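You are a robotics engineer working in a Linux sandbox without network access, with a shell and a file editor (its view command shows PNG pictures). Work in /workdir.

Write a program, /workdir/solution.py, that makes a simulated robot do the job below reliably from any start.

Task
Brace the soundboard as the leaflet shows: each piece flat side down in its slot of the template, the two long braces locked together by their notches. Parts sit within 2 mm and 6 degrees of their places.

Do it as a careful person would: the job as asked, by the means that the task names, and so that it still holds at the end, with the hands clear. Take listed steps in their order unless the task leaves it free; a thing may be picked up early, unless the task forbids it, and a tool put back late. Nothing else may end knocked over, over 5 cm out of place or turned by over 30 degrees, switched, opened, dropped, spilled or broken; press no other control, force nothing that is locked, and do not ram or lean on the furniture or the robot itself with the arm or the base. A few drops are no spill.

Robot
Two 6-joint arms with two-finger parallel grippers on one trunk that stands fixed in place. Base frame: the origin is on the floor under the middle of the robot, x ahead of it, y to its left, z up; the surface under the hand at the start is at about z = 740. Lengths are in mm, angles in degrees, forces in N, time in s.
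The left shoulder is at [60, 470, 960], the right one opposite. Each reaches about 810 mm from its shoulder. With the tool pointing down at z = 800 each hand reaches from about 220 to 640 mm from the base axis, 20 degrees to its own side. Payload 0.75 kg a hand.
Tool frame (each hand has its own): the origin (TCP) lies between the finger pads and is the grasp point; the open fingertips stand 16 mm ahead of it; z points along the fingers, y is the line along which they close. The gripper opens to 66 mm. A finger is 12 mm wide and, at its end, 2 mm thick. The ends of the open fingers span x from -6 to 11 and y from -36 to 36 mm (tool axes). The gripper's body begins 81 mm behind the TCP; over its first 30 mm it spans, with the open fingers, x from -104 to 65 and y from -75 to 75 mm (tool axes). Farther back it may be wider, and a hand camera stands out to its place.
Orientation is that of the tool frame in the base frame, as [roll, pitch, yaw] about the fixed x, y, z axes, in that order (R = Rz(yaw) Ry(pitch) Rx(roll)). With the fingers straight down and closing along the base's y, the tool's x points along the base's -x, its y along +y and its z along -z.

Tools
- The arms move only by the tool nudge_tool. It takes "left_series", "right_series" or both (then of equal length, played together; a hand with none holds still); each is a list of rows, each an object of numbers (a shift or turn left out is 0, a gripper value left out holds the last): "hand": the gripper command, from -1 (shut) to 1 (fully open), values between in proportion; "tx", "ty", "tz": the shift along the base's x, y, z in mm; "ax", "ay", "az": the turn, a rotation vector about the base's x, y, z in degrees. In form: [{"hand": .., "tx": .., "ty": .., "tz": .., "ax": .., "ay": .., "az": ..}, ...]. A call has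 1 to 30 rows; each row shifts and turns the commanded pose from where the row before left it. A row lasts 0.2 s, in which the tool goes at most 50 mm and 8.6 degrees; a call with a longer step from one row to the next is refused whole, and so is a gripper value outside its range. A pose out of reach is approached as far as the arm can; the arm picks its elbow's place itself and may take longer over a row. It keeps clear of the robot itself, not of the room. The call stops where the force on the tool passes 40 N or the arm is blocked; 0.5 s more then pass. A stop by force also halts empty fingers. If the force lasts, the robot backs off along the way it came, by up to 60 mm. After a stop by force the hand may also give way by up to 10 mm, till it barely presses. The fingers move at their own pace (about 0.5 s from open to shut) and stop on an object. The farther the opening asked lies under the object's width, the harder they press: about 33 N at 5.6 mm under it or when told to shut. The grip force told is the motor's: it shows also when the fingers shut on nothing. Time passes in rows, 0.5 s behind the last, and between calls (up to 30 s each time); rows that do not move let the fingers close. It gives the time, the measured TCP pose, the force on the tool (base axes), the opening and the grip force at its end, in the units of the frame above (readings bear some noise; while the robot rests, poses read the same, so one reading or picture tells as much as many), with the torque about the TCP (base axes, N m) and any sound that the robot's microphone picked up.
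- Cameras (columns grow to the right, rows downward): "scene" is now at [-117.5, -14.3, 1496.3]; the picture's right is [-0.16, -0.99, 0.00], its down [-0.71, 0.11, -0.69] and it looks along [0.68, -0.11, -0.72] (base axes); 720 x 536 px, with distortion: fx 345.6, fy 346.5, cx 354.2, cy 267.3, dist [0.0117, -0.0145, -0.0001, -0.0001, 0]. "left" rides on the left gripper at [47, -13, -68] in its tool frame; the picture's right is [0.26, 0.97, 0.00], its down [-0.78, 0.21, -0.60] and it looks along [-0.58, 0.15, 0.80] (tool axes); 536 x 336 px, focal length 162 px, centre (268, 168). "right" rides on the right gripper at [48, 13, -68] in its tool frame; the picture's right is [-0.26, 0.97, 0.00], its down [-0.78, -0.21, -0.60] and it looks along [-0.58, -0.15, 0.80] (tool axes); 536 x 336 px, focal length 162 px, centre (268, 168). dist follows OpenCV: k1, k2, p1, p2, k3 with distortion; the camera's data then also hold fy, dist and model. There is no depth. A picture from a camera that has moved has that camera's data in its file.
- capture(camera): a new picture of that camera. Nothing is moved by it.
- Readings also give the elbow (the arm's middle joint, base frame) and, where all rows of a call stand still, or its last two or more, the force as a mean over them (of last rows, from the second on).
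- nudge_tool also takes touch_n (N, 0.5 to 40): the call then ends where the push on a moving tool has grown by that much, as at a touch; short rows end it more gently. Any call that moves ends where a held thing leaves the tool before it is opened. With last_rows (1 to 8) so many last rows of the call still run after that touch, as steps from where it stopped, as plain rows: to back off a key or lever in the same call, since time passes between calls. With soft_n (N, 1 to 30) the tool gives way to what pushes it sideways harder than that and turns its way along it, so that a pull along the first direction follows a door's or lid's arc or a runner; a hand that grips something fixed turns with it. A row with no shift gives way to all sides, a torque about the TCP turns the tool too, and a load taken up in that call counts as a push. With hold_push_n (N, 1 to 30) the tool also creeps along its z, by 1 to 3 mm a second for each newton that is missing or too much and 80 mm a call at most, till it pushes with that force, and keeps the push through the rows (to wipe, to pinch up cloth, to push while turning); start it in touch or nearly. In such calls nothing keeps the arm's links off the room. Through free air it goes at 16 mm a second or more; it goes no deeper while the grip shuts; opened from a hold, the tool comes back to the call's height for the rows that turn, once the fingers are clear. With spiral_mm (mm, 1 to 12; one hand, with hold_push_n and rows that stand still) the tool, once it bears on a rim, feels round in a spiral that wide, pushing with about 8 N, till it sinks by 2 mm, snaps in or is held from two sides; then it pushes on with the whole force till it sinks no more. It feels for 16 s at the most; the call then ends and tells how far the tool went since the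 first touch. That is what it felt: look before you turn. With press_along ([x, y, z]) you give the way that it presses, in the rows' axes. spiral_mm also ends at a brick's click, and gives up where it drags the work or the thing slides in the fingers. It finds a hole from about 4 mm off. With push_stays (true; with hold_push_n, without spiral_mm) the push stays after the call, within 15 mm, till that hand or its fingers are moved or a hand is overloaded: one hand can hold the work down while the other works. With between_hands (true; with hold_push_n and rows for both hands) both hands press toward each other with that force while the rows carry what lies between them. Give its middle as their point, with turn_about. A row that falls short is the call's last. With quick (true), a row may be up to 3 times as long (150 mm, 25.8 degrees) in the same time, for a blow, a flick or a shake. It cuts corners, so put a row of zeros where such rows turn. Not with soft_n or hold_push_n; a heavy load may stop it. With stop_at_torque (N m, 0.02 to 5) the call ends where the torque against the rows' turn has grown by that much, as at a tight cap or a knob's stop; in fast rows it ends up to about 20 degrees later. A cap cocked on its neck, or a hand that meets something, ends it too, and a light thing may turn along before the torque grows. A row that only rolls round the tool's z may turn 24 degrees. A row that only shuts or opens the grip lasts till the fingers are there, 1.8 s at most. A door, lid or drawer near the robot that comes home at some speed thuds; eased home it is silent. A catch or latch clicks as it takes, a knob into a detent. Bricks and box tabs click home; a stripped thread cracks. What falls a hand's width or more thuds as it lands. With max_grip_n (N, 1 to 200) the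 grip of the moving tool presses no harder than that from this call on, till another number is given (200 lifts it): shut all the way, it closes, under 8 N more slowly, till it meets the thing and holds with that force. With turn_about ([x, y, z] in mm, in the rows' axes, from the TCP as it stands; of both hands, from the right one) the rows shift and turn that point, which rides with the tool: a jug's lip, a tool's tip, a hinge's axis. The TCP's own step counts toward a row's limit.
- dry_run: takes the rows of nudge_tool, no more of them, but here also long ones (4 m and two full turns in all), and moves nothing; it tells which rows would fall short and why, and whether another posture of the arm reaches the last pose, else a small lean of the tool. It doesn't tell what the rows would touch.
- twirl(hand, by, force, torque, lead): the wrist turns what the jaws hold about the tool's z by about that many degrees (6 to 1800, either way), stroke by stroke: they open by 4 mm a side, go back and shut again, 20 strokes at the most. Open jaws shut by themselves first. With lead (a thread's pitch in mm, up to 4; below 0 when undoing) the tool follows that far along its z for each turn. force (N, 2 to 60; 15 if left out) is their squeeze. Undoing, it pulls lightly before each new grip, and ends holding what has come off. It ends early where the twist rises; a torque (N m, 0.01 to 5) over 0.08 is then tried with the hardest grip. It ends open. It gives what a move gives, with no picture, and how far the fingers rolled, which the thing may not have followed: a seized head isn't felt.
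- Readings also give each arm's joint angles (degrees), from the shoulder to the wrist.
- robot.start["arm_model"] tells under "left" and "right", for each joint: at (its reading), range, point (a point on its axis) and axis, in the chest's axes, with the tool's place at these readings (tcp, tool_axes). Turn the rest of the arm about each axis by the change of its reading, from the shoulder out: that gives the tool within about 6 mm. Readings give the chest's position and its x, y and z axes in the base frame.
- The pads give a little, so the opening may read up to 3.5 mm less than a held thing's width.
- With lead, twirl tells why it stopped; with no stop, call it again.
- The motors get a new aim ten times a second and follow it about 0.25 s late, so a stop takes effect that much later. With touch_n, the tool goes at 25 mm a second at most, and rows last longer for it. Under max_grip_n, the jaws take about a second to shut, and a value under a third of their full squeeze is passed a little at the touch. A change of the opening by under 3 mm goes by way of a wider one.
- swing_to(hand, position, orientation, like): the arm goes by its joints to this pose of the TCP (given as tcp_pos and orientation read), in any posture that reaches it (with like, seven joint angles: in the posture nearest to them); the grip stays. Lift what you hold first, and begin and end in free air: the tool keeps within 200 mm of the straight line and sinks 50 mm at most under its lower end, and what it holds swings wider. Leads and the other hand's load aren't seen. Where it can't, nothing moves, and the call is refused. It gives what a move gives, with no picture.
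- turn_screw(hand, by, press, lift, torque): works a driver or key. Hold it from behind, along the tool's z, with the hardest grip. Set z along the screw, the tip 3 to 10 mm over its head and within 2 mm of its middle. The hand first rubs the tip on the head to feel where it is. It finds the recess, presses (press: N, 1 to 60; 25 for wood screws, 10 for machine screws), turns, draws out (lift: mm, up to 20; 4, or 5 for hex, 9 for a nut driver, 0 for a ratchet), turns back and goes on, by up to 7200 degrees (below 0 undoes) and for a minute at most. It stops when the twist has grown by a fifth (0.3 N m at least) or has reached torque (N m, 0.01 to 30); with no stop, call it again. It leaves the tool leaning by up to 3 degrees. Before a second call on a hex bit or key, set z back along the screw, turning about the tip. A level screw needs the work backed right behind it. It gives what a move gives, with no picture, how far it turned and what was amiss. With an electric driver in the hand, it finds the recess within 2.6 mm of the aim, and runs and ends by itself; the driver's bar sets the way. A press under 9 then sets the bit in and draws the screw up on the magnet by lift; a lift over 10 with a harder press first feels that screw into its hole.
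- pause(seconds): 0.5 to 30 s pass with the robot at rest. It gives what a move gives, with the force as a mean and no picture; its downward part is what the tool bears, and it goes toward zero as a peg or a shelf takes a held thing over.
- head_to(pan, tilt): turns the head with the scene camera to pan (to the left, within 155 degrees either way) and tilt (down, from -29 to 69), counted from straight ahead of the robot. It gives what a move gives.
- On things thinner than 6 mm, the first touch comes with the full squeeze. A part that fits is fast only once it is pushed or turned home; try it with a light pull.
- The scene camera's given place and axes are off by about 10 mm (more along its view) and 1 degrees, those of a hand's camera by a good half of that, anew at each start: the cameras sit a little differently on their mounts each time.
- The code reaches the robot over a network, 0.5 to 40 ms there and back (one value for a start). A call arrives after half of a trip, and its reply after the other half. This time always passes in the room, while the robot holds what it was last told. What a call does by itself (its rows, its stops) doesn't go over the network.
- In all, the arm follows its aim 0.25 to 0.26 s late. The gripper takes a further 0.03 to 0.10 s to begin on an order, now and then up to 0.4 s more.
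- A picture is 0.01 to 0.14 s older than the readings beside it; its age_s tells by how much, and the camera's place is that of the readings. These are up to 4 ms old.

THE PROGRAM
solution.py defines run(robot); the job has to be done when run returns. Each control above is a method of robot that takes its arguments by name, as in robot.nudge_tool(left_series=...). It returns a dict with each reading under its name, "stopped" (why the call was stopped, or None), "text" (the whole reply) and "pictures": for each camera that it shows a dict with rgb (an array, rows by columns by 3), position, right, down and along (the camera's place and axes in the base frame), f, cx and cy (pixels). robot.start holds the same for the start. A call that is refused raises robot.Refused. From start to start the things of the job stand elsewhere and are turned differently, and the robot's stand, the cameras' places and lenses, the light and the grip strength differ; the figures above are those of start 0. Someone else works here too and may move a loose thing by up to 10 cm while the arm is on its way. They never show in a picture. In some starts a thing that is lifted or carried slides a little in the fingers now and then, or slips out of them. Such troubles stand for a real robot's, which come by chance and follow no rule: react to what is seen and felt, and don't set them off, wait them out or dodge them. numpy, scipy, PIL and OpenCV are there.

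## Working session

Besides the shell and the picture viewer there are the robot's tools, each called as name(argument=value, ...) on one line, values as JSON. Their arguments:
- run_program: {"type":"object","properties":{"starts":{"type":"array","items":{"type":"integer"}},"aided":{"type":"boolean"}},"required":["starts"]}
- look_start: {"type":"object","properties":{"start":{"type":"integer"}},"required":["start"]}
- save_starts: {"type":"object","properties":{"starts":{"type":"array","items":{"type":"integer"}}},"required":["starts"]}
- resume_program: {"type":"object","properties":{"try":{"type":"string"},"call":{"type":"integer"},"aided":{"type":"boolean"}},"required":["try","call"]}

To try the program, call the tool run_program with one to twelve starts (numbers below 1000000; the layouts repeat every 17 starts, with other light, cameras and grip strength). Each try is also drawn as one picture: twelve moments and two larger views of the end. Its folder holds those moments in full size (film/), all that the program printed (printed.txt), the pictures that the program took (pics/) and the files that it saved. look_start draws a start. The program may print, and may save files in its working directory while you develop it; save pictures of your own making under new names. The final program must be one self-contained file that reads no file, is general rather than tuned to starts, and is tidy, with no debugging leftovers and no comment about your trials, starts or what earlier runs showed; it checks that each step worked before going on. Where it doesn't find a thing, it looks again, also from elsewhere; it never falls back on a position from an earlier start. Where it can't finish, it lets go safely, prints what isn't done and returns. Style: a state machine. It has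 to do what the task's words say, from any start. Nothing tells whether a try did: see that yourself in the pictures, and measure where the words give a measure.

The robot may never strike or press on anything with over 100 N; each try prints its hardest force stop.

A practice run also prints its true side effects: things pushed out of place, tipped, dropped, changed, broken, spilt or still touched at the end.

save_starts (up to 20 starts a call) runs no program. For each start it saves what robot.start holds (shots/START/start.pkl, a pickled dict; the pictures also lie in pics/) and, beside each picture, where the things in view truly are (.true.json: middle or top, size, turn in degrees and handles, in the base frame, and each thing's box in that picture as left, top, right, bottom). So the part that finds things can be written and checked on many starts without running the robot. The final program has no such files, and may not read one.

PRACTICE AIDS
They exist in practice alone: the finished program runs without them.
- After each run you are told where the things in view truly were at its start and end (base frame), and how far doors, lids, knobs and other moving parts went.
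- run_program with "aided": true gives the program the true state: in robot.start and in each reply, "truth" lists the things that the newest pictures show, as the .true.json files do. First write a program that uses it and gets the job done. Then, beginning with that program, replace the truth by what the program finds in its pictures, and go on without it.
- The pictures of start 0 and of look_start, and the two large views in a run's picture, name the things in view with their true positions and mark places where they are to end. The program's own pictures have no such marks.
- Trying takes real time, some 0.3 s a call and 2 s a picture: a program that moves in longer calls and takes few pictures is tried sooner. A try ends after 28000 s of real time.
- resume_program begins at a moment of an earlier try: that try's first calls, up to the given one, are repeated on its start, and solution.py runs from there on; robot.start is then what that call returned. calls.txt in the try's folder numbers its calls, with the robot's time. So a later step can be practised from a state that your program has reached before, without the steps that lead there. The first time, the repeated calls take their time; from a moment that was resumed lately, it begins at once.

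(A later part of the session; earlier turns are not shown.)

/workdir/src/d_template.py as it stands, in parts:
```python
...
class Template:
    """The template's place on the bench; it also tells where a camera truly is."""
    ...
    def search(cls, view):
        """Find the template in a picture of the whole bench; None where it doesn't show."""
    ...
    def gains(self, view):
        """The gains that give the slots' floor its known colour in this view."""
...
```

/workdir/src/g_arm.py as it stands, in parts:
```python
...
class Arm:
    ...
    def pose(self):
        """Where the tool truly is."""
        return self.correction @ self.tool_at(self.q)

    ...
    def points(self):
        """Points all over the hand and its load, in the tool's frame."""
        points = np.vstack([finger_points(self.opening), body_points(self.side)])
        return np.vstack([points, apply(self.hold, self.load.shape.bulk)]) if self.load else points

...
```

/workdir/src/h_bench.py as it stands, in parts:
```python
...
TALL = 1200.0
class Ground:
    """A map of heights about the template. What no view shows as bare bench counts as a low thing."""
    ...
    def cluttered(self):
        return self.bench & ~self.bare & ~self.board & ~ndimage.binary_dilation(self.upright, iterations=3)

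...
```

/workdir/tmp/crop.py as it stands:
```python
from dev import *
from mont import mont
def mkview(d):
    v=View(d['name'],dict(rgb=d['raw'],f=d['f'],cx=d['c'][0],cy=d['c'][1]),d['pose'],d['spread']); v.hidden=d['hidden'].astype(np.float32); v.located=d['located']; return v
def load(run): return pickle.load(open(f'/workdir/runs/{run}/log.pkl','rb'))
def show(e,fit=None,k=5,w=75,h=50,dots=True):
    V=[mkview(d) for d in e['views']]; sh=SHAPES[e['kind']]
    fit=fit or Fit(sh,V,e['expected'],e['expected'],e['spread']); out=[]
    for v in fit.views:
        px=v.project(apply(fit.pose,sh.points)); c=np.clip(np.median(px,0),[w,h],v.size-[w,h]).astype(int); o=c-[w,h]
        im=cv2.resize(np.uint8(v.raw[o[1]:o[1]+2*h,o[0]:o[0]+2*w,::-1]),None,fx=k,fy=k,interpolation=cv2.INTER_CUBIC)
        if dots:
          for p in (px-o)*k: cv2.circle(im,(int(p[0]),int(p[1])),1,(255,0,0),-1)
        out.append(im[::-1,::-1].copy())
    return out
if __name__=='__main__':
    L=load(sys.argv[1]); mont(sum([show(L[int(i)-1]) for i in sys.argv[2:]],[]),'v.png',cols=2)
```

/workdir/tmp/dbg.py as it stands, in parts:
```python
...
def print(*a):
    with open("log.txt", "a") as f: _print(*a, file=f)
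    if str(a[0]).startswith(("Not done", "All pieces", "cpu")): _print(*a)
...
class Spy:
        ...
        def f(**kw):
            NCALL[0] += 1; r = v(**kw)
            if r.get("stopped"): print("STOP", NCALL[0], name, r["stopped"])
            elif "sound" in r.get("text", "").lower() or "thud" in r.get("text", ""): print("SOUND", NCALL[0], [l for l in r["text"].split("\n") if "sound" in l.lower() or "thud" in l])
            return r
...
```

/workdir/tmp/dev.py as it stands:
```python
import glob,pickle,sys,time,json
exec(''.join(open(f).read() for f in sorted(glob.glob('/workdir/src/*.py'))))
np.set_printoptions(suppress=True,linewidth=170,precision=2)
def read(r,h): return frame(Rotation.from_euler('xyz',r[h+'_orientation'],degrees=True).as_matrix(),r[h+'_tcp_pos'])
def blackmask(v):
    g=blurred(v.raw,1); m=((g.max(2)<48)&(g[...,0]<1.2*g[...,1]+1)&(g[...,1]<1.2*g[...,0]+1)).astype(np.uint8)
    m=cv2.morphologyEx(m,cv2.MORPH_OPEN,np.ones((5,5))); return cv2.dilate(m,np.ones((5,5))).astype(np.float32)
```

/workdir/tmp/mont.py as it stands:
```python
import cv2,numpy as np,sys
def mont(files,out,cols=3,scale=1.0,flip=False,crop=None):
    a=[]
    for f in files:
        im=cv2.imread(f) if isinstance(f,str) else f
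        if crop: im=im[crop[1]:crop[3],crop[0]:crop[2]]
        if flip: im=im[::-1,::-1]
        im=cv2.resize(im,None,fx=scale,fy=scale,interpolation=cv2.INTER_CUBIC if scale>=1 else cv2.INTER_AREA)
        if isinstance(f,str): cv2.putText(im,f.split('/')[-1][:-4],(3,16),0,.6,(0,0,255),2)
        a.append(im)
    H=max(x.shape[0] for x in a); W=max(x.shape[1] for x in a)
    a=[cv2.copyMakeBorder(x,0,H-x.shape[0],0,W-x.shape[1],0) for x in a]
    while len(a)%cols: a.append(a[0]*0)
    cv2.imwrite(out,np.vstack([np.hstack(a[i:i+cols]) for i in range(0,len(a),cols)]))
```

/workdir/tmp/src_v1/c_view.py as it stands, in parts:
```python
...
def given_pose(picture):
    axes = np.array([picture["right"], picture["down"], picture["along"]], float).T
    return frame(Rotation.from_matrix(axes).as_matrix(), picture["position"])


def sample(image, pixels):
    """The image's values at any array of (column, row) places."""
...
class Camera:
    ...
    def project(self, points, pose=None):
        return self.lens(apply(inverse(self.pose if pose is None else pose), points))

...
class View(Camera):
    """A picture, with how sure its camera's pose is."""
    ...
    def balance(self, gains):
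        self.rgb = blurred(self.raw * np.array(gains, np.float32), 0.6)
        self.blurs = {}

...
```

```bash
cd /workdir && cat > tmp/lg.sh <<'E'
grep -E "^(TAKE|Setback|STOP|SOUND|Not done|All |NOTE|CRASH)|^  (${2:-XXX})" /workdir/runs/$1/log.txt | sed -E 's/ t [0-9.]+ cpu.*//; s/ askew \[0. 0. 0.\]//; s/  +/ /g' | cut -c1-${3:-170} | uniq -c | sed -E 's/^ +1 //'
E
for s in 5 6 8 10 11 12 14 15; do echo == $s; bash tmp/lg.sh 015_start$s XXX 150 | awk '!/^TAKE.*(long|tone).*/ || 1' | head -42 ; done
```

```text
== 5
TAKE bridge plate [ 413.2 -447.6 752.8] yaw 155 tilt 0 right along -10 heading 180 pitch 0 open 45 -> bridge plate lean 0 call 49
TAKE notched long brace [546.9 179.1 740.4] yaw -4 tilt 1 left along -40 heading 0 pitch 20 open 21 -> notched long brace lean 0 call 82
Setback: the notched long brace didn't go in
TAKE lapped long brace [498.9 213.1 740.5] yaw 0 tilt 0 left along 0 heading 0 pitch 0 open 21 -> [320. 29. 740.] lean 0 call 140
TAKE lapped long brace [319.6 27.3 740.3] yaw -90 tilt 0 right along 0 heading 180 pitch 10 open 21 -> lapped long brace lean 0 call 164
      4 Setback: the lapped long brace didn't go in
TAKE lapped long brace [ 535. -112.8 770.8] yaw -133 tilt 1 right along -20 heading 180 pitch 20 open 21 -> lapped long brace lean 0 call 264
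Setback: the lapped long brace isn't where it should be
      3 Setback: the lapped long brace isn't to be found
Not done: lapped long brace, long tone bar, short tone bar, far lower finger brace, near lower finger brace, far upper finger brace, near upper finger
== 6
TAKE bridge plate [ 535.8 -362.2 749.4] yaw 35 tilt 12 right along -30 heading 0 pitch 28 open 45 -> [465. 100. 758.] lean 0 call 48
TAKE bridge plate [466.4 101.1 757.9] yaw 44 tilt 0 left along 10 heading 0 pitch 10 open 45 -> bridge plate lean 0 call 80
Setback: the bridge plate isn't where it should be
     14 Setback: no hand can bring the bridge plate to its slot
Not done: bridge plate, notched long brace, lapped long brace, long tone bar, short tone bar, far lower finger brace, near lower finger brace, far upp
== 8
TAKE bridge plate [ 595.2 -389.6 739.6] yaw 105 tilt 0 right along 0 heading 180 pitch 20 open 45 -> [477. -23. 758.] lean 0 call 49
TAKE bridge plate [475.3 -25.3 757.8] yaw 90 tilt 0 left along 30 heading 180 pitch 20 open 45 -> bridge plate lean 0 call 80
TAKE notched long brace [604.7 255.1 740.1] yaw 173 tilt 1 left along 0 heading 180 pitch 10 open 21 -> [347. 177. 740.] lean 0 call 116
TAKE notched long brace [344.5 179.1 741. ] yaw -90 tilt 1 left along -20 heading 0 pitch 20 open 21 -> notched long brace lean 0 call 141
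TAKE lapped long brace [574.1 306.4 740.1] yaw -2 tilt 0 left along 0 heading 0 pitch 0 open 21 -> [347. 97. 740.] lean 0 call 179
TAKE lapped long brace [347.2 98.6 740.4] yaw -90 tilt 0 right along 0 heading 180 pitch 35 open 21 -> lapped long brace lean 0 call 204
TAKE long tone bar [456. 465.5 739.9] yaw 179 tilt 1 left along 0 heading 180 pitch 10 open 21 -> long tone bar lean 0 call 243
Setback: the long tone bar didn't go in
     22 Setback: the left arm finds no way
Not done: short tone bar, far lower finger brace, near lower finger brace, far upper finger brace, near upper finger brace, flat neck brace, thick cro
== 10
     17 Setback: the bridge plate isn't where it should be
Not done: bridge plate, notched long brace, lapped long brace, long tone bar, short tone bar, far lower finger brace, near lower finger brace, far upp
== 11
TAKE bridge plate [ 528.4 -455.7 745.6] yaw 90 tilt 0 right along 20 heading 0 pitch 20 open 45 -> bridge plate lean 0 call 51
TAKE notched long brace [517.4 181.3 740.8] yaw -3 tilt 0 left along -40 heading 0 pitch 35 open 21 -> notched long brace lean 0 call 92
Setback: the notched long brace didn't go in
TAKE lapped long brace [534.5 219.3 741.3] yaw 2 tilt 0 left along -20 heading 0 pitch 10 open 21 -> [345. 43. 740.] lean 0 call 146
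TAKE lapped long brace [347.1 44.3 740.3] yaw -91 tilt 0 right along 0 heading 180 pitch 20 open 21 -> lapped long brace lean 0 call 167
TAKE long tone bar [545.7 256.8 740.5] yaw -1 tilt 0 left along -24 heading 0 pitch 20 open 21 -> long tone bar lean 0 call 203
      9 Setback: the left arm finds no way
TAKE short tone bar [532.4 381. 740.1] yaw 44 tilt 0 left along -12 heading 0 pitch 20 open 21 -> short tone bar lean 0 call 253
TAKE finger brace [ 606. -431.6 739.9] yaw 168 tilt 0 right along 0 heading 180 pitch 10 open 20 -> far lower finger brace lean -20 call 288
Setback: the finger brace isn't seated
TAKE finger brace [ 589.9 -108. 756.2] yaw 135 tilt 8 right along 0 heading 180 pitch 28 open 25 askew [-16. 1. -9.] -> far lower finger brace lean -2
STOP 331 nudge_tool stopped in row 6 (right hand): the held thing left the tool; the commanded pose is now the measured one
Setback: the right arm stopped in row 6 (right hand): the held thing left the tool; the commanded pose is now the measured one
TAKE finger brace [ 628.2 -586.9 739.6] yaw 11 tilt 0 right along 0 heading 0 pitch 10 open 20 -> far lower finger brace lean 20 call 341
      4 Setback: the finger brace didn't go in
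TAKE finger brace [442.7 -77.6 757.9] yaw -46 tilt 0 left along 0 heading 0 pitch 28 open 20 -> [344. -77. 740.] lean 0 call 441
TAKE finger brace [343.6 -75.9 740.1] yaw -91 tilt 1 left along 0 heading 0 pitch 20 open 20 -> [345. 3. 740.] lean 0 call 465
TAKE finger brace [344.3 3.3 740. ] yaw -91 tilt 0 left along 0 heading 0 pitch 10 open 20 -> [415. 42. 758.] lean 0 call 489
TAKE finger brace [414.2 44.5 757.9] yaw -91 tilt 0 left along 0 heading 0 pitch 10 open 20 -> [345. 3. 740.] lean 0 call 512
TAKE finger brace [346.7 1.1 739.9] yaw -91 tilt 0 left along 0 heading 0 pitch 10 open 20 -> [415. 42. 758.] lean 0 call 535
TAKE finger brace [415.4 42.7 758.6] yaw -91 tilt 0 left along 0 heading 0 pitch 10 open 20 -> [345. 3. 740.] lean 0 call 559
TAKE finger brace [344.1 4.1 740.2] yaw -91 tilt 0 left along 0 heading 0 pitch 10 open 20 -> [415. 42. 758.] lean 0 call 581
TAKE finger brace [414.7 43.3 758.5] yaw -91 tilt 0 left along 0 heading 0 pitch 10 open 20 -> [345. 3. 740.] lean 0 call 601
Not done: far lower finger brace, near lower finger brace, far upper finger brace, near upper finger brace, flat neck brace, thick cross bar
== 12
TAKE bridge plate [ 549.1 -302.1 750. ] yaw 41 tilt 14 right along -30 heading 0 pitch 20 open 45 -> [465. 77. 758.] lean 0 call 50
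Setback: the bridge plate isn't where it should be
     15 Setback: no hand can bring the bridge plate to its slot
Not done: bridge plate, notched long brace, lapped long brace, long tone bar, short tone bar, far lower finger brace, near lower finger brace, far upp
== 14
TAKE bridge plate [ 530.5 -368. 745.2] yaw 92 tilt 12 right along 10 heading 180 pitch 20 open 45 -> bridge plate lean 0 call 49
Setback: the bridge plate isn't where it should be
TAKE bridge plate [ 526.9 -375.9 750.7] yaw 92 tilt 17 right along -10 heading 0 pitch 20 open 45 -> bridge plate lean 0 call 66
TAKE notched long brace [563.3 236.8 740.4] yaw 3 tilt 0 left along -40 heading 0 pitch 20 open 21 -> notched long brace lean 0 call 104
TAKE lapped long brace [563.8 273.3 740.3] yaw -1 tilt 0 left along 0 heading 0 pitch 10 open 21 -> [374. 10. 740.] lean 0 call 140
TAKE lapped long brace [373.2 10.7 740.7] yaw -90 tilt 1 right along 0 heading 180 pitch 28 open 21 -> lapped long brace lean 0 call 164
TAKE long tone bar [554.2 329.4 739.9] yaw 1 tilt 0 left along -12 heading 0 pitch 10 open 21 -> long tone bar lean 0 call 200
TAKE short tone bar [563.8 448.4 740. ] yaw 37 tilt 1 left along -12 heading 0 pitch 10 open 21 -> short tone bar lean 0 call 231
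     17 Setback: no hand can bring the finger brace to its slot
Not done: far lower finger brace, near lower finger brace, far upper finger brace, near upper finger brace, flat neck brace, thick cross bar
== 15
TAKE bridge plate [ 563.7 -361. 739.8] yaw 104 tilt 0 right along 30 heading 180 pitch 20 open 45 -> [457. 16. 758.] lean 0 call 51
Setback: the bridge plate isn't where it should be
Setback: no hand can bring the bridge plate to its slot
Setback: the bridge plate isn't where it should be
      4 Setback: the bridge plate isn't to be found
Not done: bridge plate, notched long brace, lapped long brace, long tone bar, short tone bar, far lower finger brace, near lower finger brace, far upp
```

```bash
cd /workdir && for s in 5; do echo == $s; bash tmp/lg.sh 015_start$s "grasp|hover|corner|flat|seen|notch|CHECK|down" 150 | sed -n 5,75p ; done
```

```text
== 5
 flat [-0.57 -0.11 0.29 -0.43 0.1 0.1 ] F [ 4.8 4.3 11.8] open 30.7 call 67
 CHECK bridge plate side 0.4 [-0.58 -0.46 -0.12 -0. ] blur 0.26 share 1.00 2 [-0.31 -0.12 -0.29 0.21 0.31 -0.24]
 notch test [1.42 0.02]
TAKE notched long brace [546.9 179.1 740.4] yaw -4 tilt 1 left along -40 heading 0 pitch 20 open 21 -> notched long brace lean 0 call 82
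 grasp [-0.64 -0.58 0.03 0.27 0.05 -0.08] F [ 6.2 -3.2 -3.7] open 20.7 call 90
 hover [ 1.32 -2.33 7.3 -11.53 -0.09 -0.02] F [ 8.7 -12.2 -3.1] open 7.0 call 103
 corner [ -0.48 1.51 0.68 -11.38 -0.18 -0.06] F [-1.9 -2.9 6.8] open 7.0 call 104
 flat [ 0.08 1.42 -0.3 0.2 0.14 0.33] F [ 0. 2.4 10.9] open 7.0 call 105
 seen [-0.01 0.67 3.09 -0.21 0.07 0.16] F [-5.9 9.3 0.8] open 7.0 call 108
Setback: the notched long brace didn't go in
 hover [ -1.9 -1.2 7.31 -11.44 0.3 -0.07] F [-3.4 5.2 -0.9] open 7.0 call 122
 corner [ 0.67 -0.2 0.36 -11.63 -0.1 -0.1 ] F [-6.9 1.6 5.6] open 7.0 call 123
 flat [ 1.43 -0.07 -0.56 0.37 -0.51 0.02] F [ 4.9 -5.9 10.6] open 7.0 call 124
 seen [ 0.83 0.25 -0.63 -0.29 -0.09 -0.03] F [-3. 3.1 0.9] open 7.0 call 127
 CHECK notched long brace side 0.7 [-0.64 -0.58 -0.54 -0.47] blur 0.48 share 0.98 2 [ 0.7 0.33 -0.56 -0.76 -0.01 0.01]
TAKE lapped long brace [498.9 213.1 740.5] yaw 0 tilt 0 left along 0 heading 0 pitch 0 open 21 -> [320. 29. 740.] lean 0 call 140
 grasp [ 0.34 0.52 -0.47 -0.2 0.08 0.2 ] F [ 4.9 -2.9 -3.9] open 20.6 call 148
 down [ 0.14 -0.75 -0.15 -0.04 0.29 0.07] F [-3.3 4.2 7.9] open 6.9 call 155
TAKE lapped long brace [319.6 27.3 740.3] yaw -90 tilt 0 right along 0 heading 180 pitch 10 open 21 -> lapped long brace lean 0 call 164
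 grasp [ 0.15 -0.91 -0.82 -0.04 -0.01 0.02] F [ 0.4 -1.6 -3.6] open 20.7 call 174
 hover [-0.22 1.98 19.88 7.98 0.04 -0.06] F [-3.3 -2.1 1.4] open 6.9 call 181
 notch [ 3.44 -0.04 6.58 7.98 -0.64 0.05] F [ 0.2 -2.5 9.8] open 6.9 call 182
 notch [-1.39 0.19 5.07 7.97 -0.24 0.01] F [-8.9 -8.5 5.8] open 6.9 call 183
 corner [-1.01 0.56 4.23 8.12 0.17 0. ] F [ 5.3 0.3 11.2] open 6.9 call 184
 flat [-1.34 -0.18 2.87 -0.12 0.24 0.09] F [-0.4 -0.6 15.5] open 6.9 call 185
 seen [-0.47 -0.04 3.73 0.49 -1.67 -0.19] F [5.2 4.3 3.3] open 6.9 call 188
Setback: the lapped long brace didn't go in
 hover [-0.28 1.01 19.42 7.97 -0.04 0.01] F [ 9.6 7.5 -2.7] open 6.9 call 196
 notch [ 1.41 0.5 3.34 8.03 -0.22 0.21] F [-1.5 -3.8 6.3] open 6.9 call 197
 corner [ 0.37 0.74 1.8 7.84 -0.34 -0.26] F [ -5.3 -10.4 9.6] open 6.9 call 198
 flat [ 0.22 0.42 0.18 -0.07 0.03 0.1 ] F [-6.5 -3.2 10. ] open 6.9 call 199
 seen [ 0.68 0.02 1.25 0.92 -0.63 0.06] F [7.5 5. 2.2] open 6.9 call 202
Setback: the lapped long brace didn't go in
 hover [ 0.56 -1.62 19.29 -8.12 -0.11 -0.17] F [11.2 5.9 -2.2] open 6.9 call 212
 notch [-0.58 6.55 10.45 -7.83 0.49 -0.51] F [-5.6 -2.7 11.3] open 6.9 call 213
 notch [-1.36 5.08 3.57 -7.64 -0.02 -0.3 ] F [-6. -5.2 3.8] open 6.9 call 214
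 corner [-2.13 4.92 3.55 -7.74 0.44 -0.01] F [-8.8 -2.3 8.9] open 6.9 call 215
 flat [-1.66 6.88 3.03 0.4 0.6 -0.26] F [ 5.8 1.3 14.8] open 6.9 call 216
 seen [-1.53 7.4 2.93 0.16 0.3 -0.13] F [ 3.8 2.2 -0.1] open 6.9 call 219
Setback: the lapped long brace didn't go in
 hover [ 0.23 -1.16 19.19 -8. -0.23 0.08] F [ 0.1 -1.2 -3.9] open 6.9 call 234
 notch [-1.51 8.75 10.96 -7.81 0.74 -0.8 ] F [ 1.4 2.2 12. ] open 6.9 call 235
 notch [-1.58 8.02 11.06 -7.71 0.72 -0.62] F [ 1. -0.1 10.7] open 6.9 call 236
 notch [-3.34 7.44 11.16 -7.7 0.83 -0.62] F [-3.4 -3. 8.3] open 6.9 call 237
 notch [-2.21 6.85 10.66 -7.8 1.2 -0.42] F [ 9.7 5.7 11.1] open 6.9 call 238
 notch [-3.82 6.44 10.77 -7.51 0.5 -0.32] F [-7.6 -6.4 9.4] open 6.9 call 239
 notch [-2.2 5.45 10.73 -7.51 1.24 -0.58] F [9.4 6. 9.9] open 6.9 call 240
 corner [-5.91 5.54 10.26 -7.69 1.29 -0.27] F [-8.4 -3.6 12.3] open 6.9 call 242
 flat [-5.19 7.43 9.8 0.7 1.36 -0.27] F [-2.8 -3.7 16.6] open 6.9 call 243
 seen [-4.58 7.95 10.57 0.38 -2.55 -0.36] F [2.7 2. 0.2] open 6.9 call 246
Setback: the lapped long brace didn't go in
 down [ 2.21 0.44 -5.22 0.12 -0.7 0.14] F [-2.7 -1.6 5.3] open 6.9 call 256
TAKE lapped long brace [ 535. -112.8 770.8] yaw -133 tilt 1 right along -20 heading 180 pitch 20 open 21 -> lapped long brace lean 0 call 264
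Setback: the lapped long brace isn't where it should be
      3 Setback: the lapped long brace isn't to be found
Not done: lapped long brace, long tone bar, short tone bar, far lower finger brace, near lower finger brace, far upper finger brace, near upper finger
```

View /workdir/runs/015_start5/film.png

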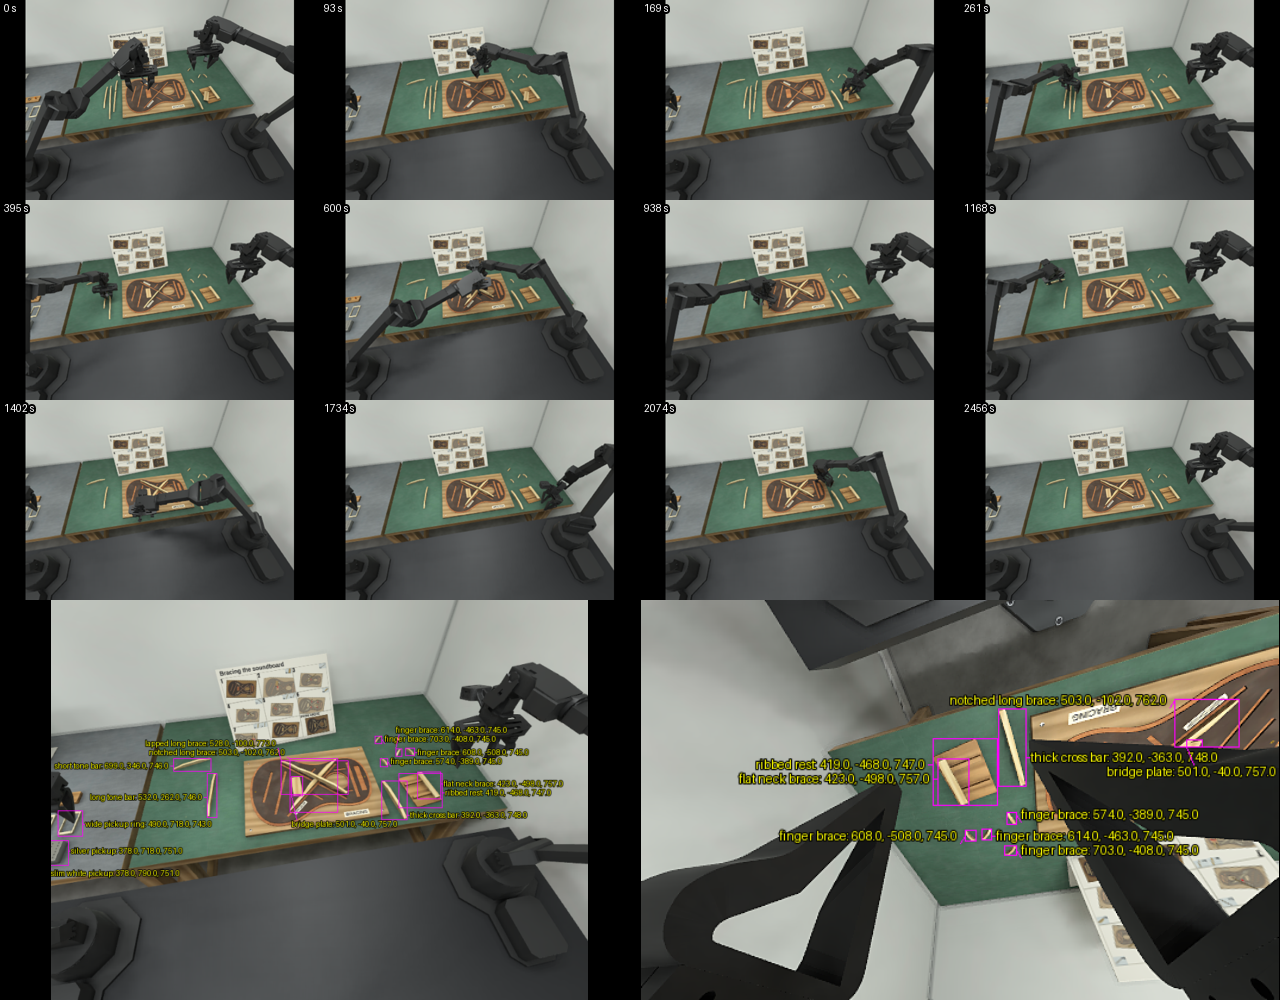

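```bash
cd /workdir && for s in 0 1 2 5 7 8 11 14; do echo == $s; bash tmp/lg.sh 015_start$s "hover|corner|flat|seen" 150 | awk '/^TAKE/{k=$2" "$3" "; for(i=1;i<=NF;i++) if($i=="pitch"||$i=="lean") k=k$i" "$(i+1)" "; next} /^ hover/{h=$0} /^ corner/{c=$0} /^ flat/{f=$0} /^ seen/{s=$0} /didn.t go in/{print k; print h; print c; print f; print s}' | sed -E 's/ open .*//' ; done | grep -v "^$" | awk 'BEGIN{skip=0} /^lapped/{skip=5} {if(skip>0) skip--; else print}'
```

```text
== 0
== 1
finger brace pitch 10 lean 0 
 hover [ -2.22 -1.27 7.32 -13.48 2.52 -0.57] F [ 2.1 1. -1.3]
 corner [ -0.13 -1.68 2.77 -13.87 2.55 -0.31] F [9.5 4.4 7.9]
 flat [ 0.3 -1.77 1.32 -0. -0.13 -0.11] F [-4.7 -2.7 10.7]
 seen [ 2.12 -1.62 2.19 -0.63 -0.35 0.2 ] F [ 2.8 3.7 -1.1]
== 2
notched long pitch 28 lean 0 
 hover [ -0.83 -1.03 4.88 -11.19 0.41 -0. ] F [ 2.6 -1.8 -3.1]
 corner [ -0.58 0.6 -0.15 -11.43 -0.3 -0.03] F [ 0. -5.2 6.8]
 flat [-0.07 0.77 -0.77 0.43 0.31 0.2 ] F [-6.8 10. 10. ]
 seen [ 1.91 0.26 5.12 0.05 -0.24 0.22] F [-6.7 8.7 0.8]
== 5
notched long pitch 20 lean 0 
 hover [ 1.32 -2.33 7.3 -11.53 -0.09 -0.02] F [ 8.7 -12.2 -3.1]
 corner [ -0.48 1.51 0.68 -11.38 -0.18 -0.06] F [-1.9 -2.9 6.8]
 flat [ 0.08 1.42 -0.3 0.2 0.14 0.33] F [ 0. 2.4 10.9]
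 seen [-0.01 0.67 3.09 -0.21 0.07 0.16] F [-5.9 9.3 0.8]
== 7
long tone pitch 10 lean 0 
 hover [ -1.53 -1.86 7.38 -11.32 0.46 -0.1 ] F [-5.8 6.5 1.3]
 corner [ 1.38 -0.55 1.17 -11.5 0.39 -0.25] F [-3.7 -4.2 10.2]
 flat [ 1.01 -0.01 0.13 0.09 -0.03 0.08] F [-2.2 3.4 10.1]
 seen [ 0.58 -0.32 2.23 -0.09 0.35 0.08] F [-6. 7.7 1.1]
finger brace pitch 0 lean 0 
 hover [-1.24 2.12 7.71 13.42 2.5 0.35] F [1.6 1.4 1.9]
 corner [-1.01 1.53 3.23 13.42 2.72 0.72] F [-4.1 1.3 9.2]
 flat [-0.58 1.58 1.83 -0.39 0.03 -0.06] F [ 5. 2.2 13.4]
 seen [-2.03 1.48 5.38 -0.25 1.79 0.52] F [-13. -10.4 1.7]
finger brace pitch 0 lean 0 
 hover [ 2.16 1.52 6.83 13.48 -2.64 -0.33] F [ 6.6 4.8 -4.1]
 corner [ 0.28 1.6 2.72 13.98 -2.68 -0.44] F [ 2.7 -0.5 9.1]
 flat [-0.12 1.65 1.03 -0.06 0.1 -0.1 ] F [ 6.2 5.5 11.3]
 seen [-0.97 1.84 5.56 0.31 -0.27 0.19] F [-9.1 -6.4 0.5]
finger brace pitch 0 lean 0 
 hover [ 2.04 0.97 7.48 13.26 -2.58 -0.33] F [ 1.3 0.1 -0.3]
 corner [ 0.61 1.64 5.8 14.06 -2.8 0.05] F [ 4.9 1.6 12.4]
 flat [ 0.59 2.81 2.76 0.33 -0.03 0.09] F [-6. -5.1 11.3]
 seen [ 0.18 2.67 7.49 0.82 -1.02 0.56] F [-10.1 -7.3 0.2]
finger brace pitch 0 lean 0 
 hover [-2.12 1.38 8.16 13.71 2.57 0.36] F [ 9.8 6.2 -3. ]
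 corner [-0.38 1.66 4.16 13.8 2.47 0.56] F [-0.4 3.5 8.5]
 flat [-0.07 1.81 2.48 0.33 -0.2 0.07] F [-7.9 -6.9 11.5]
 seen [-0.23 1.64 2.79 0.43 -0.22 0.25] F [-4.1 -3.4 0. ]
== 8
long tone pitch 10 lean 0 
 hover [-2.15 1.77 8.33 11.57 0.63 0.2 ] F [11.1 -6.1 -3.8]
 corner [-1.34 0.36 2.17 11.67 1. -0.01] F [ 7.5 -8.6 9.2]
 flat [-1.09 -0.03 1.19 -0.1 0.14 -0.05] F [-7.4 6.7 10.7]
 seen [-1.45 0.37 1.57 -0.08 0.83 0.06] F [ 4.2 -3.4 -0.1]
== 11
notched long pitch 35 lean 0 
 hover [ -2.03 -2.26 8.01 -11.33 0.27 -0.3 ] F [ 9.3 -11.6 -4.2]
 corner [ 1.36 0.21 -0. -11.33 0.15 -0.12] F [-7.4 0.8 4.4]
 flat [ 1.02 1.88 -1.44 0.08 0.43 0.41] F [-7.5 10.5 11.4]
 seen [ 1.19 0.67 1.44 -0.3 0.25 0.19] F [-8.9 10.5 1. ]
finger brace pitch 10 lean 20 
 hover [ 2.95 4.87 11.53 20.92 -2.83 -0.26] F [7.6 5.6 6.8]
 corner [ 2.11 3.38 11.16 21.12 -2.85 -0.38] F [ 8.4 3.6 14. ]
 flat [ 2.45 3.45 10.9 20.83 -0.24 -0.07] F [-0.2 -1.2 14.4]
 seen [ 1.64 4.11 13.4 20.94 2.57 0.58] F [3.5 1.5 1. ]
finger brace pitch 10 lean 20 
 hover [-1.29 2.61 11.16 20.32 2.31 0.44] F [-8.7 -6.5 5.2]
 corner [ 6.21 1.93 9.65 20.57 1.75 0.31] F [ 6.7 6.7 14.2]
 flat [ 7.26 1.23 9.07 20.6 -0.54 -0.55] F [-4.5 -5.4 18.3]
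 seen [ 7.39 1.76 9.92 20.78 0.16 -0.29] F [9. 7.3 1.6]
finger brace pitch 10 lean 20 
 hover [-2.26 1.8 9.31 20.13 2.57 0.39] F [-3.5 -1.1 9.1]
 corner [-1.07 1.64 8.1 20.5 2.25 0.45] F [ 0. 4.6 16.8]
 flat [-0.82 1.34 7.63 20.4 -0.26 0.01] F [-9.1 -5.5 19.8]
 seen [-0.91 1.31 8.59 20.46 -0.37 -0.08] F [2.2 1.9 2.2]
finger brace pitch 10 lean 20 
 hover [ 2.02 1.77 9.05 20.23 -2.57 -0.38] F [0.8 0.3 6.7]
 corner [ 0.3 -0.15 7.46 20.04 -2.7 -0.69] F [-3.8 -4.4 14.7]
 flat [ 0.95 1.05 7.12 20.28 0.04 -0.05] F [-11.3 -6.3 16.3]
 seen [ 0.47 1.22 7.97 20.5 0.3 0.15] F [3. 2.6 0.9]
== 14
```

```bash
cd /workdir && for s in 0 1 2 7 8 11 14; do echo == $s; bash tmp/lg.sh 015_start$s "hover|corner|flat|seen|notch|CHECK" 150 | awk '/^TAKE/{p=($2=="lapped")} p' | grep -v TAKE | sed -E 's/ open .*//; s/ blur.*//' ; done
```

```text
== 0
 hover [-0.22 1.78 19.54 8.05 -0.02 -0.25] F [ 9.2 8.7 -2.1]
 notch [ 3.77 -0.11 6.11 7.87 -0.91 -0.08] F [-3.8 -8.3 10.1]
 notch [-0.51 0.48 4.61 7.97 -0.41 -0.04] F [-8. -8.6 5.1]
 corner [ 0.52 1.26 -0.9 8.09 -0.31 -0.11] F [ 3.9 -1.4 8.8]
 flat [ 0.42 0.19 -1.1 -0.18 -0.44 0.1 ] F [ 0. 0.7 10. ]
 seen [ 0.03 -0.01 1.32 0.38 0.09 0.07] F [-2.8 -2.9 -0.4]
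 CHECK lapped long brace side 0.6 [-0.73 -0.48 -0.3 -0.05]
== 1
 hover [ 0.34 1.4 19.55 8.08 0.06 0.08] F [ 7.1 7.6 -3.8]
 notch [ 2.05 -1. 7.25 7.89 -0.33 0.17] F [ 1.1 -2. 8.9]
 notch [-1.16 -0.25 3.32 7.91 -0.06 -0.16] F [-3.7 -5.4 2.4]
 corner [ 0.55 0.31 -0.16 8.01 -0.25 0.04] F [ 0.6 -4.8 6. ]
 flat [ 0.55 -0.16 -0.71 -0.06 -0.21 -0.04] F [-5.1 -2.9 8.7]
 seen [ 1.22 0.4 -0.72 0.17 -0.16 -0.05] F [ 4.3 3.8 -1.7]
 CHECK lapped long brace side 1.2 [-1.04 -0.94 -0.01 0.1 ]
== 2
 hover [ 0.42 0.91 19.05 7.88 -0.16 -0.16] F [ 4.2 4.6 -2.4]
 notch [ 2.78 -0.17 6.5 8.08 -0.55 -0.07] F [-1.8 -3.9 9.2]
 notch [-1.02 0.12 3.33 7.9 -0.43 0.25] F [-8.5 -7.4 2.3]
 corner [-0.14 1.07 -0.66 7.97 -0.05 -0.1 ] F [-1.7 -6.3 7.3]
 flat [-0.44 -0.04 -0.94 -0.16 -0.1 0.13] F [-3.3 -1.4 10.5]
 seen [-0.1 0.05 -0.77 -0.05 -0.21 -0.04] F [-0.4 -0.3 1. ]
 CHECK lapped long brace side 1.2 [-0.89 -0.64 -0.54 -0.29]
== 7
 hover [-0.12 -0.98 19.7 -8.08 0.15 0.03] F [ 8. 6.3 -3.5]
 notch [ 1.22 -0.39 2.07 -8.1 -0.35 -0.03] F [-4.3 -0.5 5.3]
 corner [ 0.66 -0.4 0.38 -7.98 -0.17 0.27] F [-8.4 -1.9 8.8]
 flat [ 0.69 0.12 -1.11 0.25 -0.21 0.07] F [-1.2 -2. 11.5]
 seen [ 0.79 -0.08 -1.04 0.1 -0.36 -0.05] F [-4.2 -4.6 0. ]
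 CHECK lapped long brace side 0.9 [-1.23 -1.2 0.34 0.36]
== 8
 hover [-0.02 1.78 20.07 8.09 -0.06 0.02] F [ 9.7 9.9 -3.7]
 notch [-0.01 -0.76 3.68 7.77 0.01 -0.08] F [ 0.1 -3.1 6. ]
 corner [-1.35 -0.46 3.4 7.91 0.32 -0.12] F [-3.7 -7.7 8.8]
 flat [-1.02 -0.62 0.26 -0.13 0.14 0.12] F [-5.6 -4.3 9.7]
 seen [-0.63 -0.89 0.27 -0.43 0.23 0.35] F [-4.2 -3.4 0.3]
 CHECK lapped long brace side 0.9 [-2.19 -2.11 -0.17 -0.08]
 CHECK lapped long brace side 0.7 [-0.49 -0.45 -0.25 -0.22]
== 11
 hover [-0.14 2.03 19.82 8.08 0.13 0.03] F [ 5.7 3. -2.8]
 notch [ 1.35 -0.69 6.68 8.07 -0.35 0.21] F [-1.1 -4.2 7.1]
 notch [ 0.45 -0.22 2.83 7.9 -0.66 0.08] F [-4.5 -3.6 1.8]
 corner [ 0.81 0.04 0.28 8.05 -0.15 0.04] F [-0.8 -3.8 7.9]
 flat [ 0.56 -0.41 -0.23 -0.18 -0.36 0.14] F [-6.6 -3.5 8.9]
 seen [ 0.72 -0.39 -0.48 -0.09 0.09 0.31] F [-2.6 -1.2 -0.3]
 CHECK lapped long brace side 0.8 [-0.84 -0.59 -0.42 -0.17]
== 14
 hover [ 0.35 1.72 19.94 8.18 0.22 -0.02] F [ 9.1 8.3 -2.2]
 notch [ 1.07 -0.34 6.88 7.92 -0.02 -0.1 ] F [ 2.4 -3.3 7.2]
 notch [ 0.28 0.57 0.81 7.78 -0.42 -0.08] F [-7.8 -8.2 3.2]
 corner [ 0.45 1.09 0.08 7.92 -0.02 -0.22] F [ 7.2 0.8 10.1]
 flat [-0.21 -0.16 -0.4 -0.14 0.03 -0.02] F [-1.1 0. 10.7]
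 seen [-0.1 -0.54 -0.22 0.34 0.19 0.31] F [-3. -3.1 0.6]
 CHECK lapped long brace side 1.1 [-0.82 -0.73 -0.24 -0.15]
```

```bash
cd /workdir && ls runs/015_start5 | head -20; sed -n 100,110p runs/015_start5/calls.txt | cut -c1-400; grep -n -B3 -A3 "seen" runs/015_start5/log.txt | head -20 | cut -c1-220
```

```text
calls.txt
film
film.png
fit001.jpg
fit002.jpg
fit003.jpg
fit004.jpg
fit005.jpg
fit006.jpg
fit007.jpg
fit008.jpg
fit009.jpg
fit010.jpg
fit011.jpg
fit012.jpg
fit013.jpg
fit014.jpg
fit015.jpg
fit016.jpg
fit017.jpg
100 304.5 s swing_to
101 305.3 s swing_to
102 306.0 s swing_to
103 306.8 s swing_to
104 311.6 s nudge_tool
105 314.8 s nudge_tool
106 315.8 s nudge_tool
107 315.8 s capture
108 316.1 s capture
109 318.4 s nudge_tool
110 319.6 s nudge_tool
26-  flat     [ 0.08  1.42 -0.3   0.2   0.14  0.33] F [ 0.   2.4 10.9] open 7.0 call 105
27-  fit015 notched long brace [-0.94 -0.48 -1.5   0.35  0.01 -0.23] sd [1.   0.27 1.06 0.75 0.72 0.2 ] hits [44] [44] share 1.00 strain 3 [1]
28-  fit016 notched long brace [-0.04 -0.87 -0.38 -0.38 -0.21 -0.27] sd [0.21 0.17 0.23 0.59 0.15 0.11] hits [43, 118] [43, 124] share 0.96 strain 6 [1, 1]
29:  seen     [-0.01  0.67  3.09 -0.21  0.07  0.16] F [-5.9  9.3  0.8] open 7.0 call 108
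30-Setback: the notched long brace didn't go in
31-  fit017 notched long brace [-0.5  -0.05 -0.19  0.1  -0.44 -0.18] sd [1.03 0.28 1.05 0.75 0.72 0.22] hits [41] [43] share 0.95 strain 0 [1]
32-  fit018 notched long brace [-1.01  0.13 -0.99 -0.52  0.08  0.02] sd [0.21 0.17 0.18 0.64 0.12 0.11] hits [40, 116] [43, 118] share 0.97 strain 2 [1, 1]
--
35-  flat     [ 1.43 -0.07 -0.56  0.37 -0.51  0.02] F [ 4.9 -5.9 10.6] open 7.0 call 124
36-  fit019 notched long brace [-0.03  0.2   0.63 -0.03 -0.22 -0.21] sd [0.92 0.28 1.01 0.75 0.68 0.21] hits [43] [43] share 1.00 strain 1 [1]
37-  fit020 notched long brace [ 0.22  0.31 -0.46 -0.55  0.44 -0.08] sd [0.22 0.17 0.23 0.57 0.15 0.11] hits [43, 122] [43, 123] share 0.99 strain 2 [1, 1]
38:  seen     [ 0.83  0.25 -0.63 -0.29 -0.09 -0.03] F [-3.   3.1  0.9] open 7.0 call 127
39-  fit021 notched long brace [ 0.7   0.33 -0.56 -0.76 -0.01  0.01] sd [0.21 0.17 0.18 0.61 0.12 0.07] hits [140, 151] [140, 156] share 0.98 strain 1 [1, 1]
40-  CHECK notched long brace side 0.7 [-0.64 -0.58 -0.54 -0.47] blur 0.48 share 0.98 2 [ 0.7   0.33 -0.56 -0.76 -0.01  0.01]
41-  fit022 lapped long brace [12.78  2.15 -0.12  0.33 -0.19 -3.15] sd [1.55 1.14 0.59 0.89 0.26 0.37] hits [79] [199] share 0.40 strain 14 [0]
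--
58-  flat     [-1.34 -0.18  2.87 -0.12  0.24  0.09] F [-0.4 -0.6 15.5] open 6.9 call 185
59-  fit030 lapped long brace [ 0.   -0.16  0.41  0.22 -1.35 -0.21] sd [3.   0.26 1.07 0.72 1.25 0.25] hits [31] [34] share 0.91 strain 1 [1]
60-  fit031 lapped long brace [ 0.8  -0.13  0.54  0.58 -1.82 -0.24] sd [0.28 0.21 0.21 0.66 0.15 0.15] hits [33, 151] [35, 168] share 0.91 strain 2 [1, 1]
61:  seen     [-0.47 -0.04  3.73  0.49 -1.67 -0.19] F [5.2 4.3 3.3] open 6.9 call 188
```

```bash
cd /workdir && ls runs/015_start2/pics | grep scene.png | tail -3; du -sh runs/015_start2 runs; df -h /workdir | tail -1; cat > tmp/t20.py <<'E'
from crop import *
from PIL import Image
def pic(f):
    d=json.load(open(f.replace('.png','.json'))); d['rgb']=np.array(Image.open(f).convert('RGB')); return d
out=[]
for s in (2,1,7,8):
    fs=sorted(glob.glob(f'../runs/015_start{s}/pics/*_scene.png')); p=pic(fs[1])
    if s==2: print(p.keys())
    v=View('scene',p,given_pose(p),None); T=Template.search(v); v.balance(T.gains(v)); G=Ground(T,v)
    px=v.project(G.points(740)); im=np.uint8(np.clip(sample(v.raw,px),0,255))[...,::-1].copy()
    im[G.fixed==TALL]=im[G.fixed==TALL]*0.5+[0,0,120]
    im[G.cluttered()]=im[G.cluttered()]*0.6+[100,0,0]
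    out.append(im[::-1,::-1].copy()); print(s,T.pose[:2,3],G.area)
mont(out,'v.png',cols=2)
E
cd tmp; python t20.py
```

```text
484_scene.png
490_scene.png
496_scene.png
110M	runs/015_start2
2.1G	runs
/dev/vda        252G  3.7G   78G   5% /
dict_keys(['position', 'right', 'down', 'along', 'f', 'cx', 'cy', 'fy', 'dist', 'model', 'age_s', 'rgb'])
2 [ 484.74 -111.56] (np.float64(84.74240629728729), np.float64(924.7424062972873), np.float64(-911.5626069092712), np.float64(688.4373930907288))
1 [ 450.63 -166.32] (np.float64(50.631131325802244), np.float64(890.6311313258022), np.float64(-966.3213413640234), np.float64(633.6786586359766))
7 [ 455.26 -123.54] (np.float64(55.25549512596649), np.float64(895.2554951259665), np.float64(-923.5351630521533), np.float64(676.4648369478467))
8 [537.08 -22.84] (np.float64(137.08058124185675), np.float64(977.0805812418567), np.float64(-822.8430295896123), np.float64(777.1569704103877))
```

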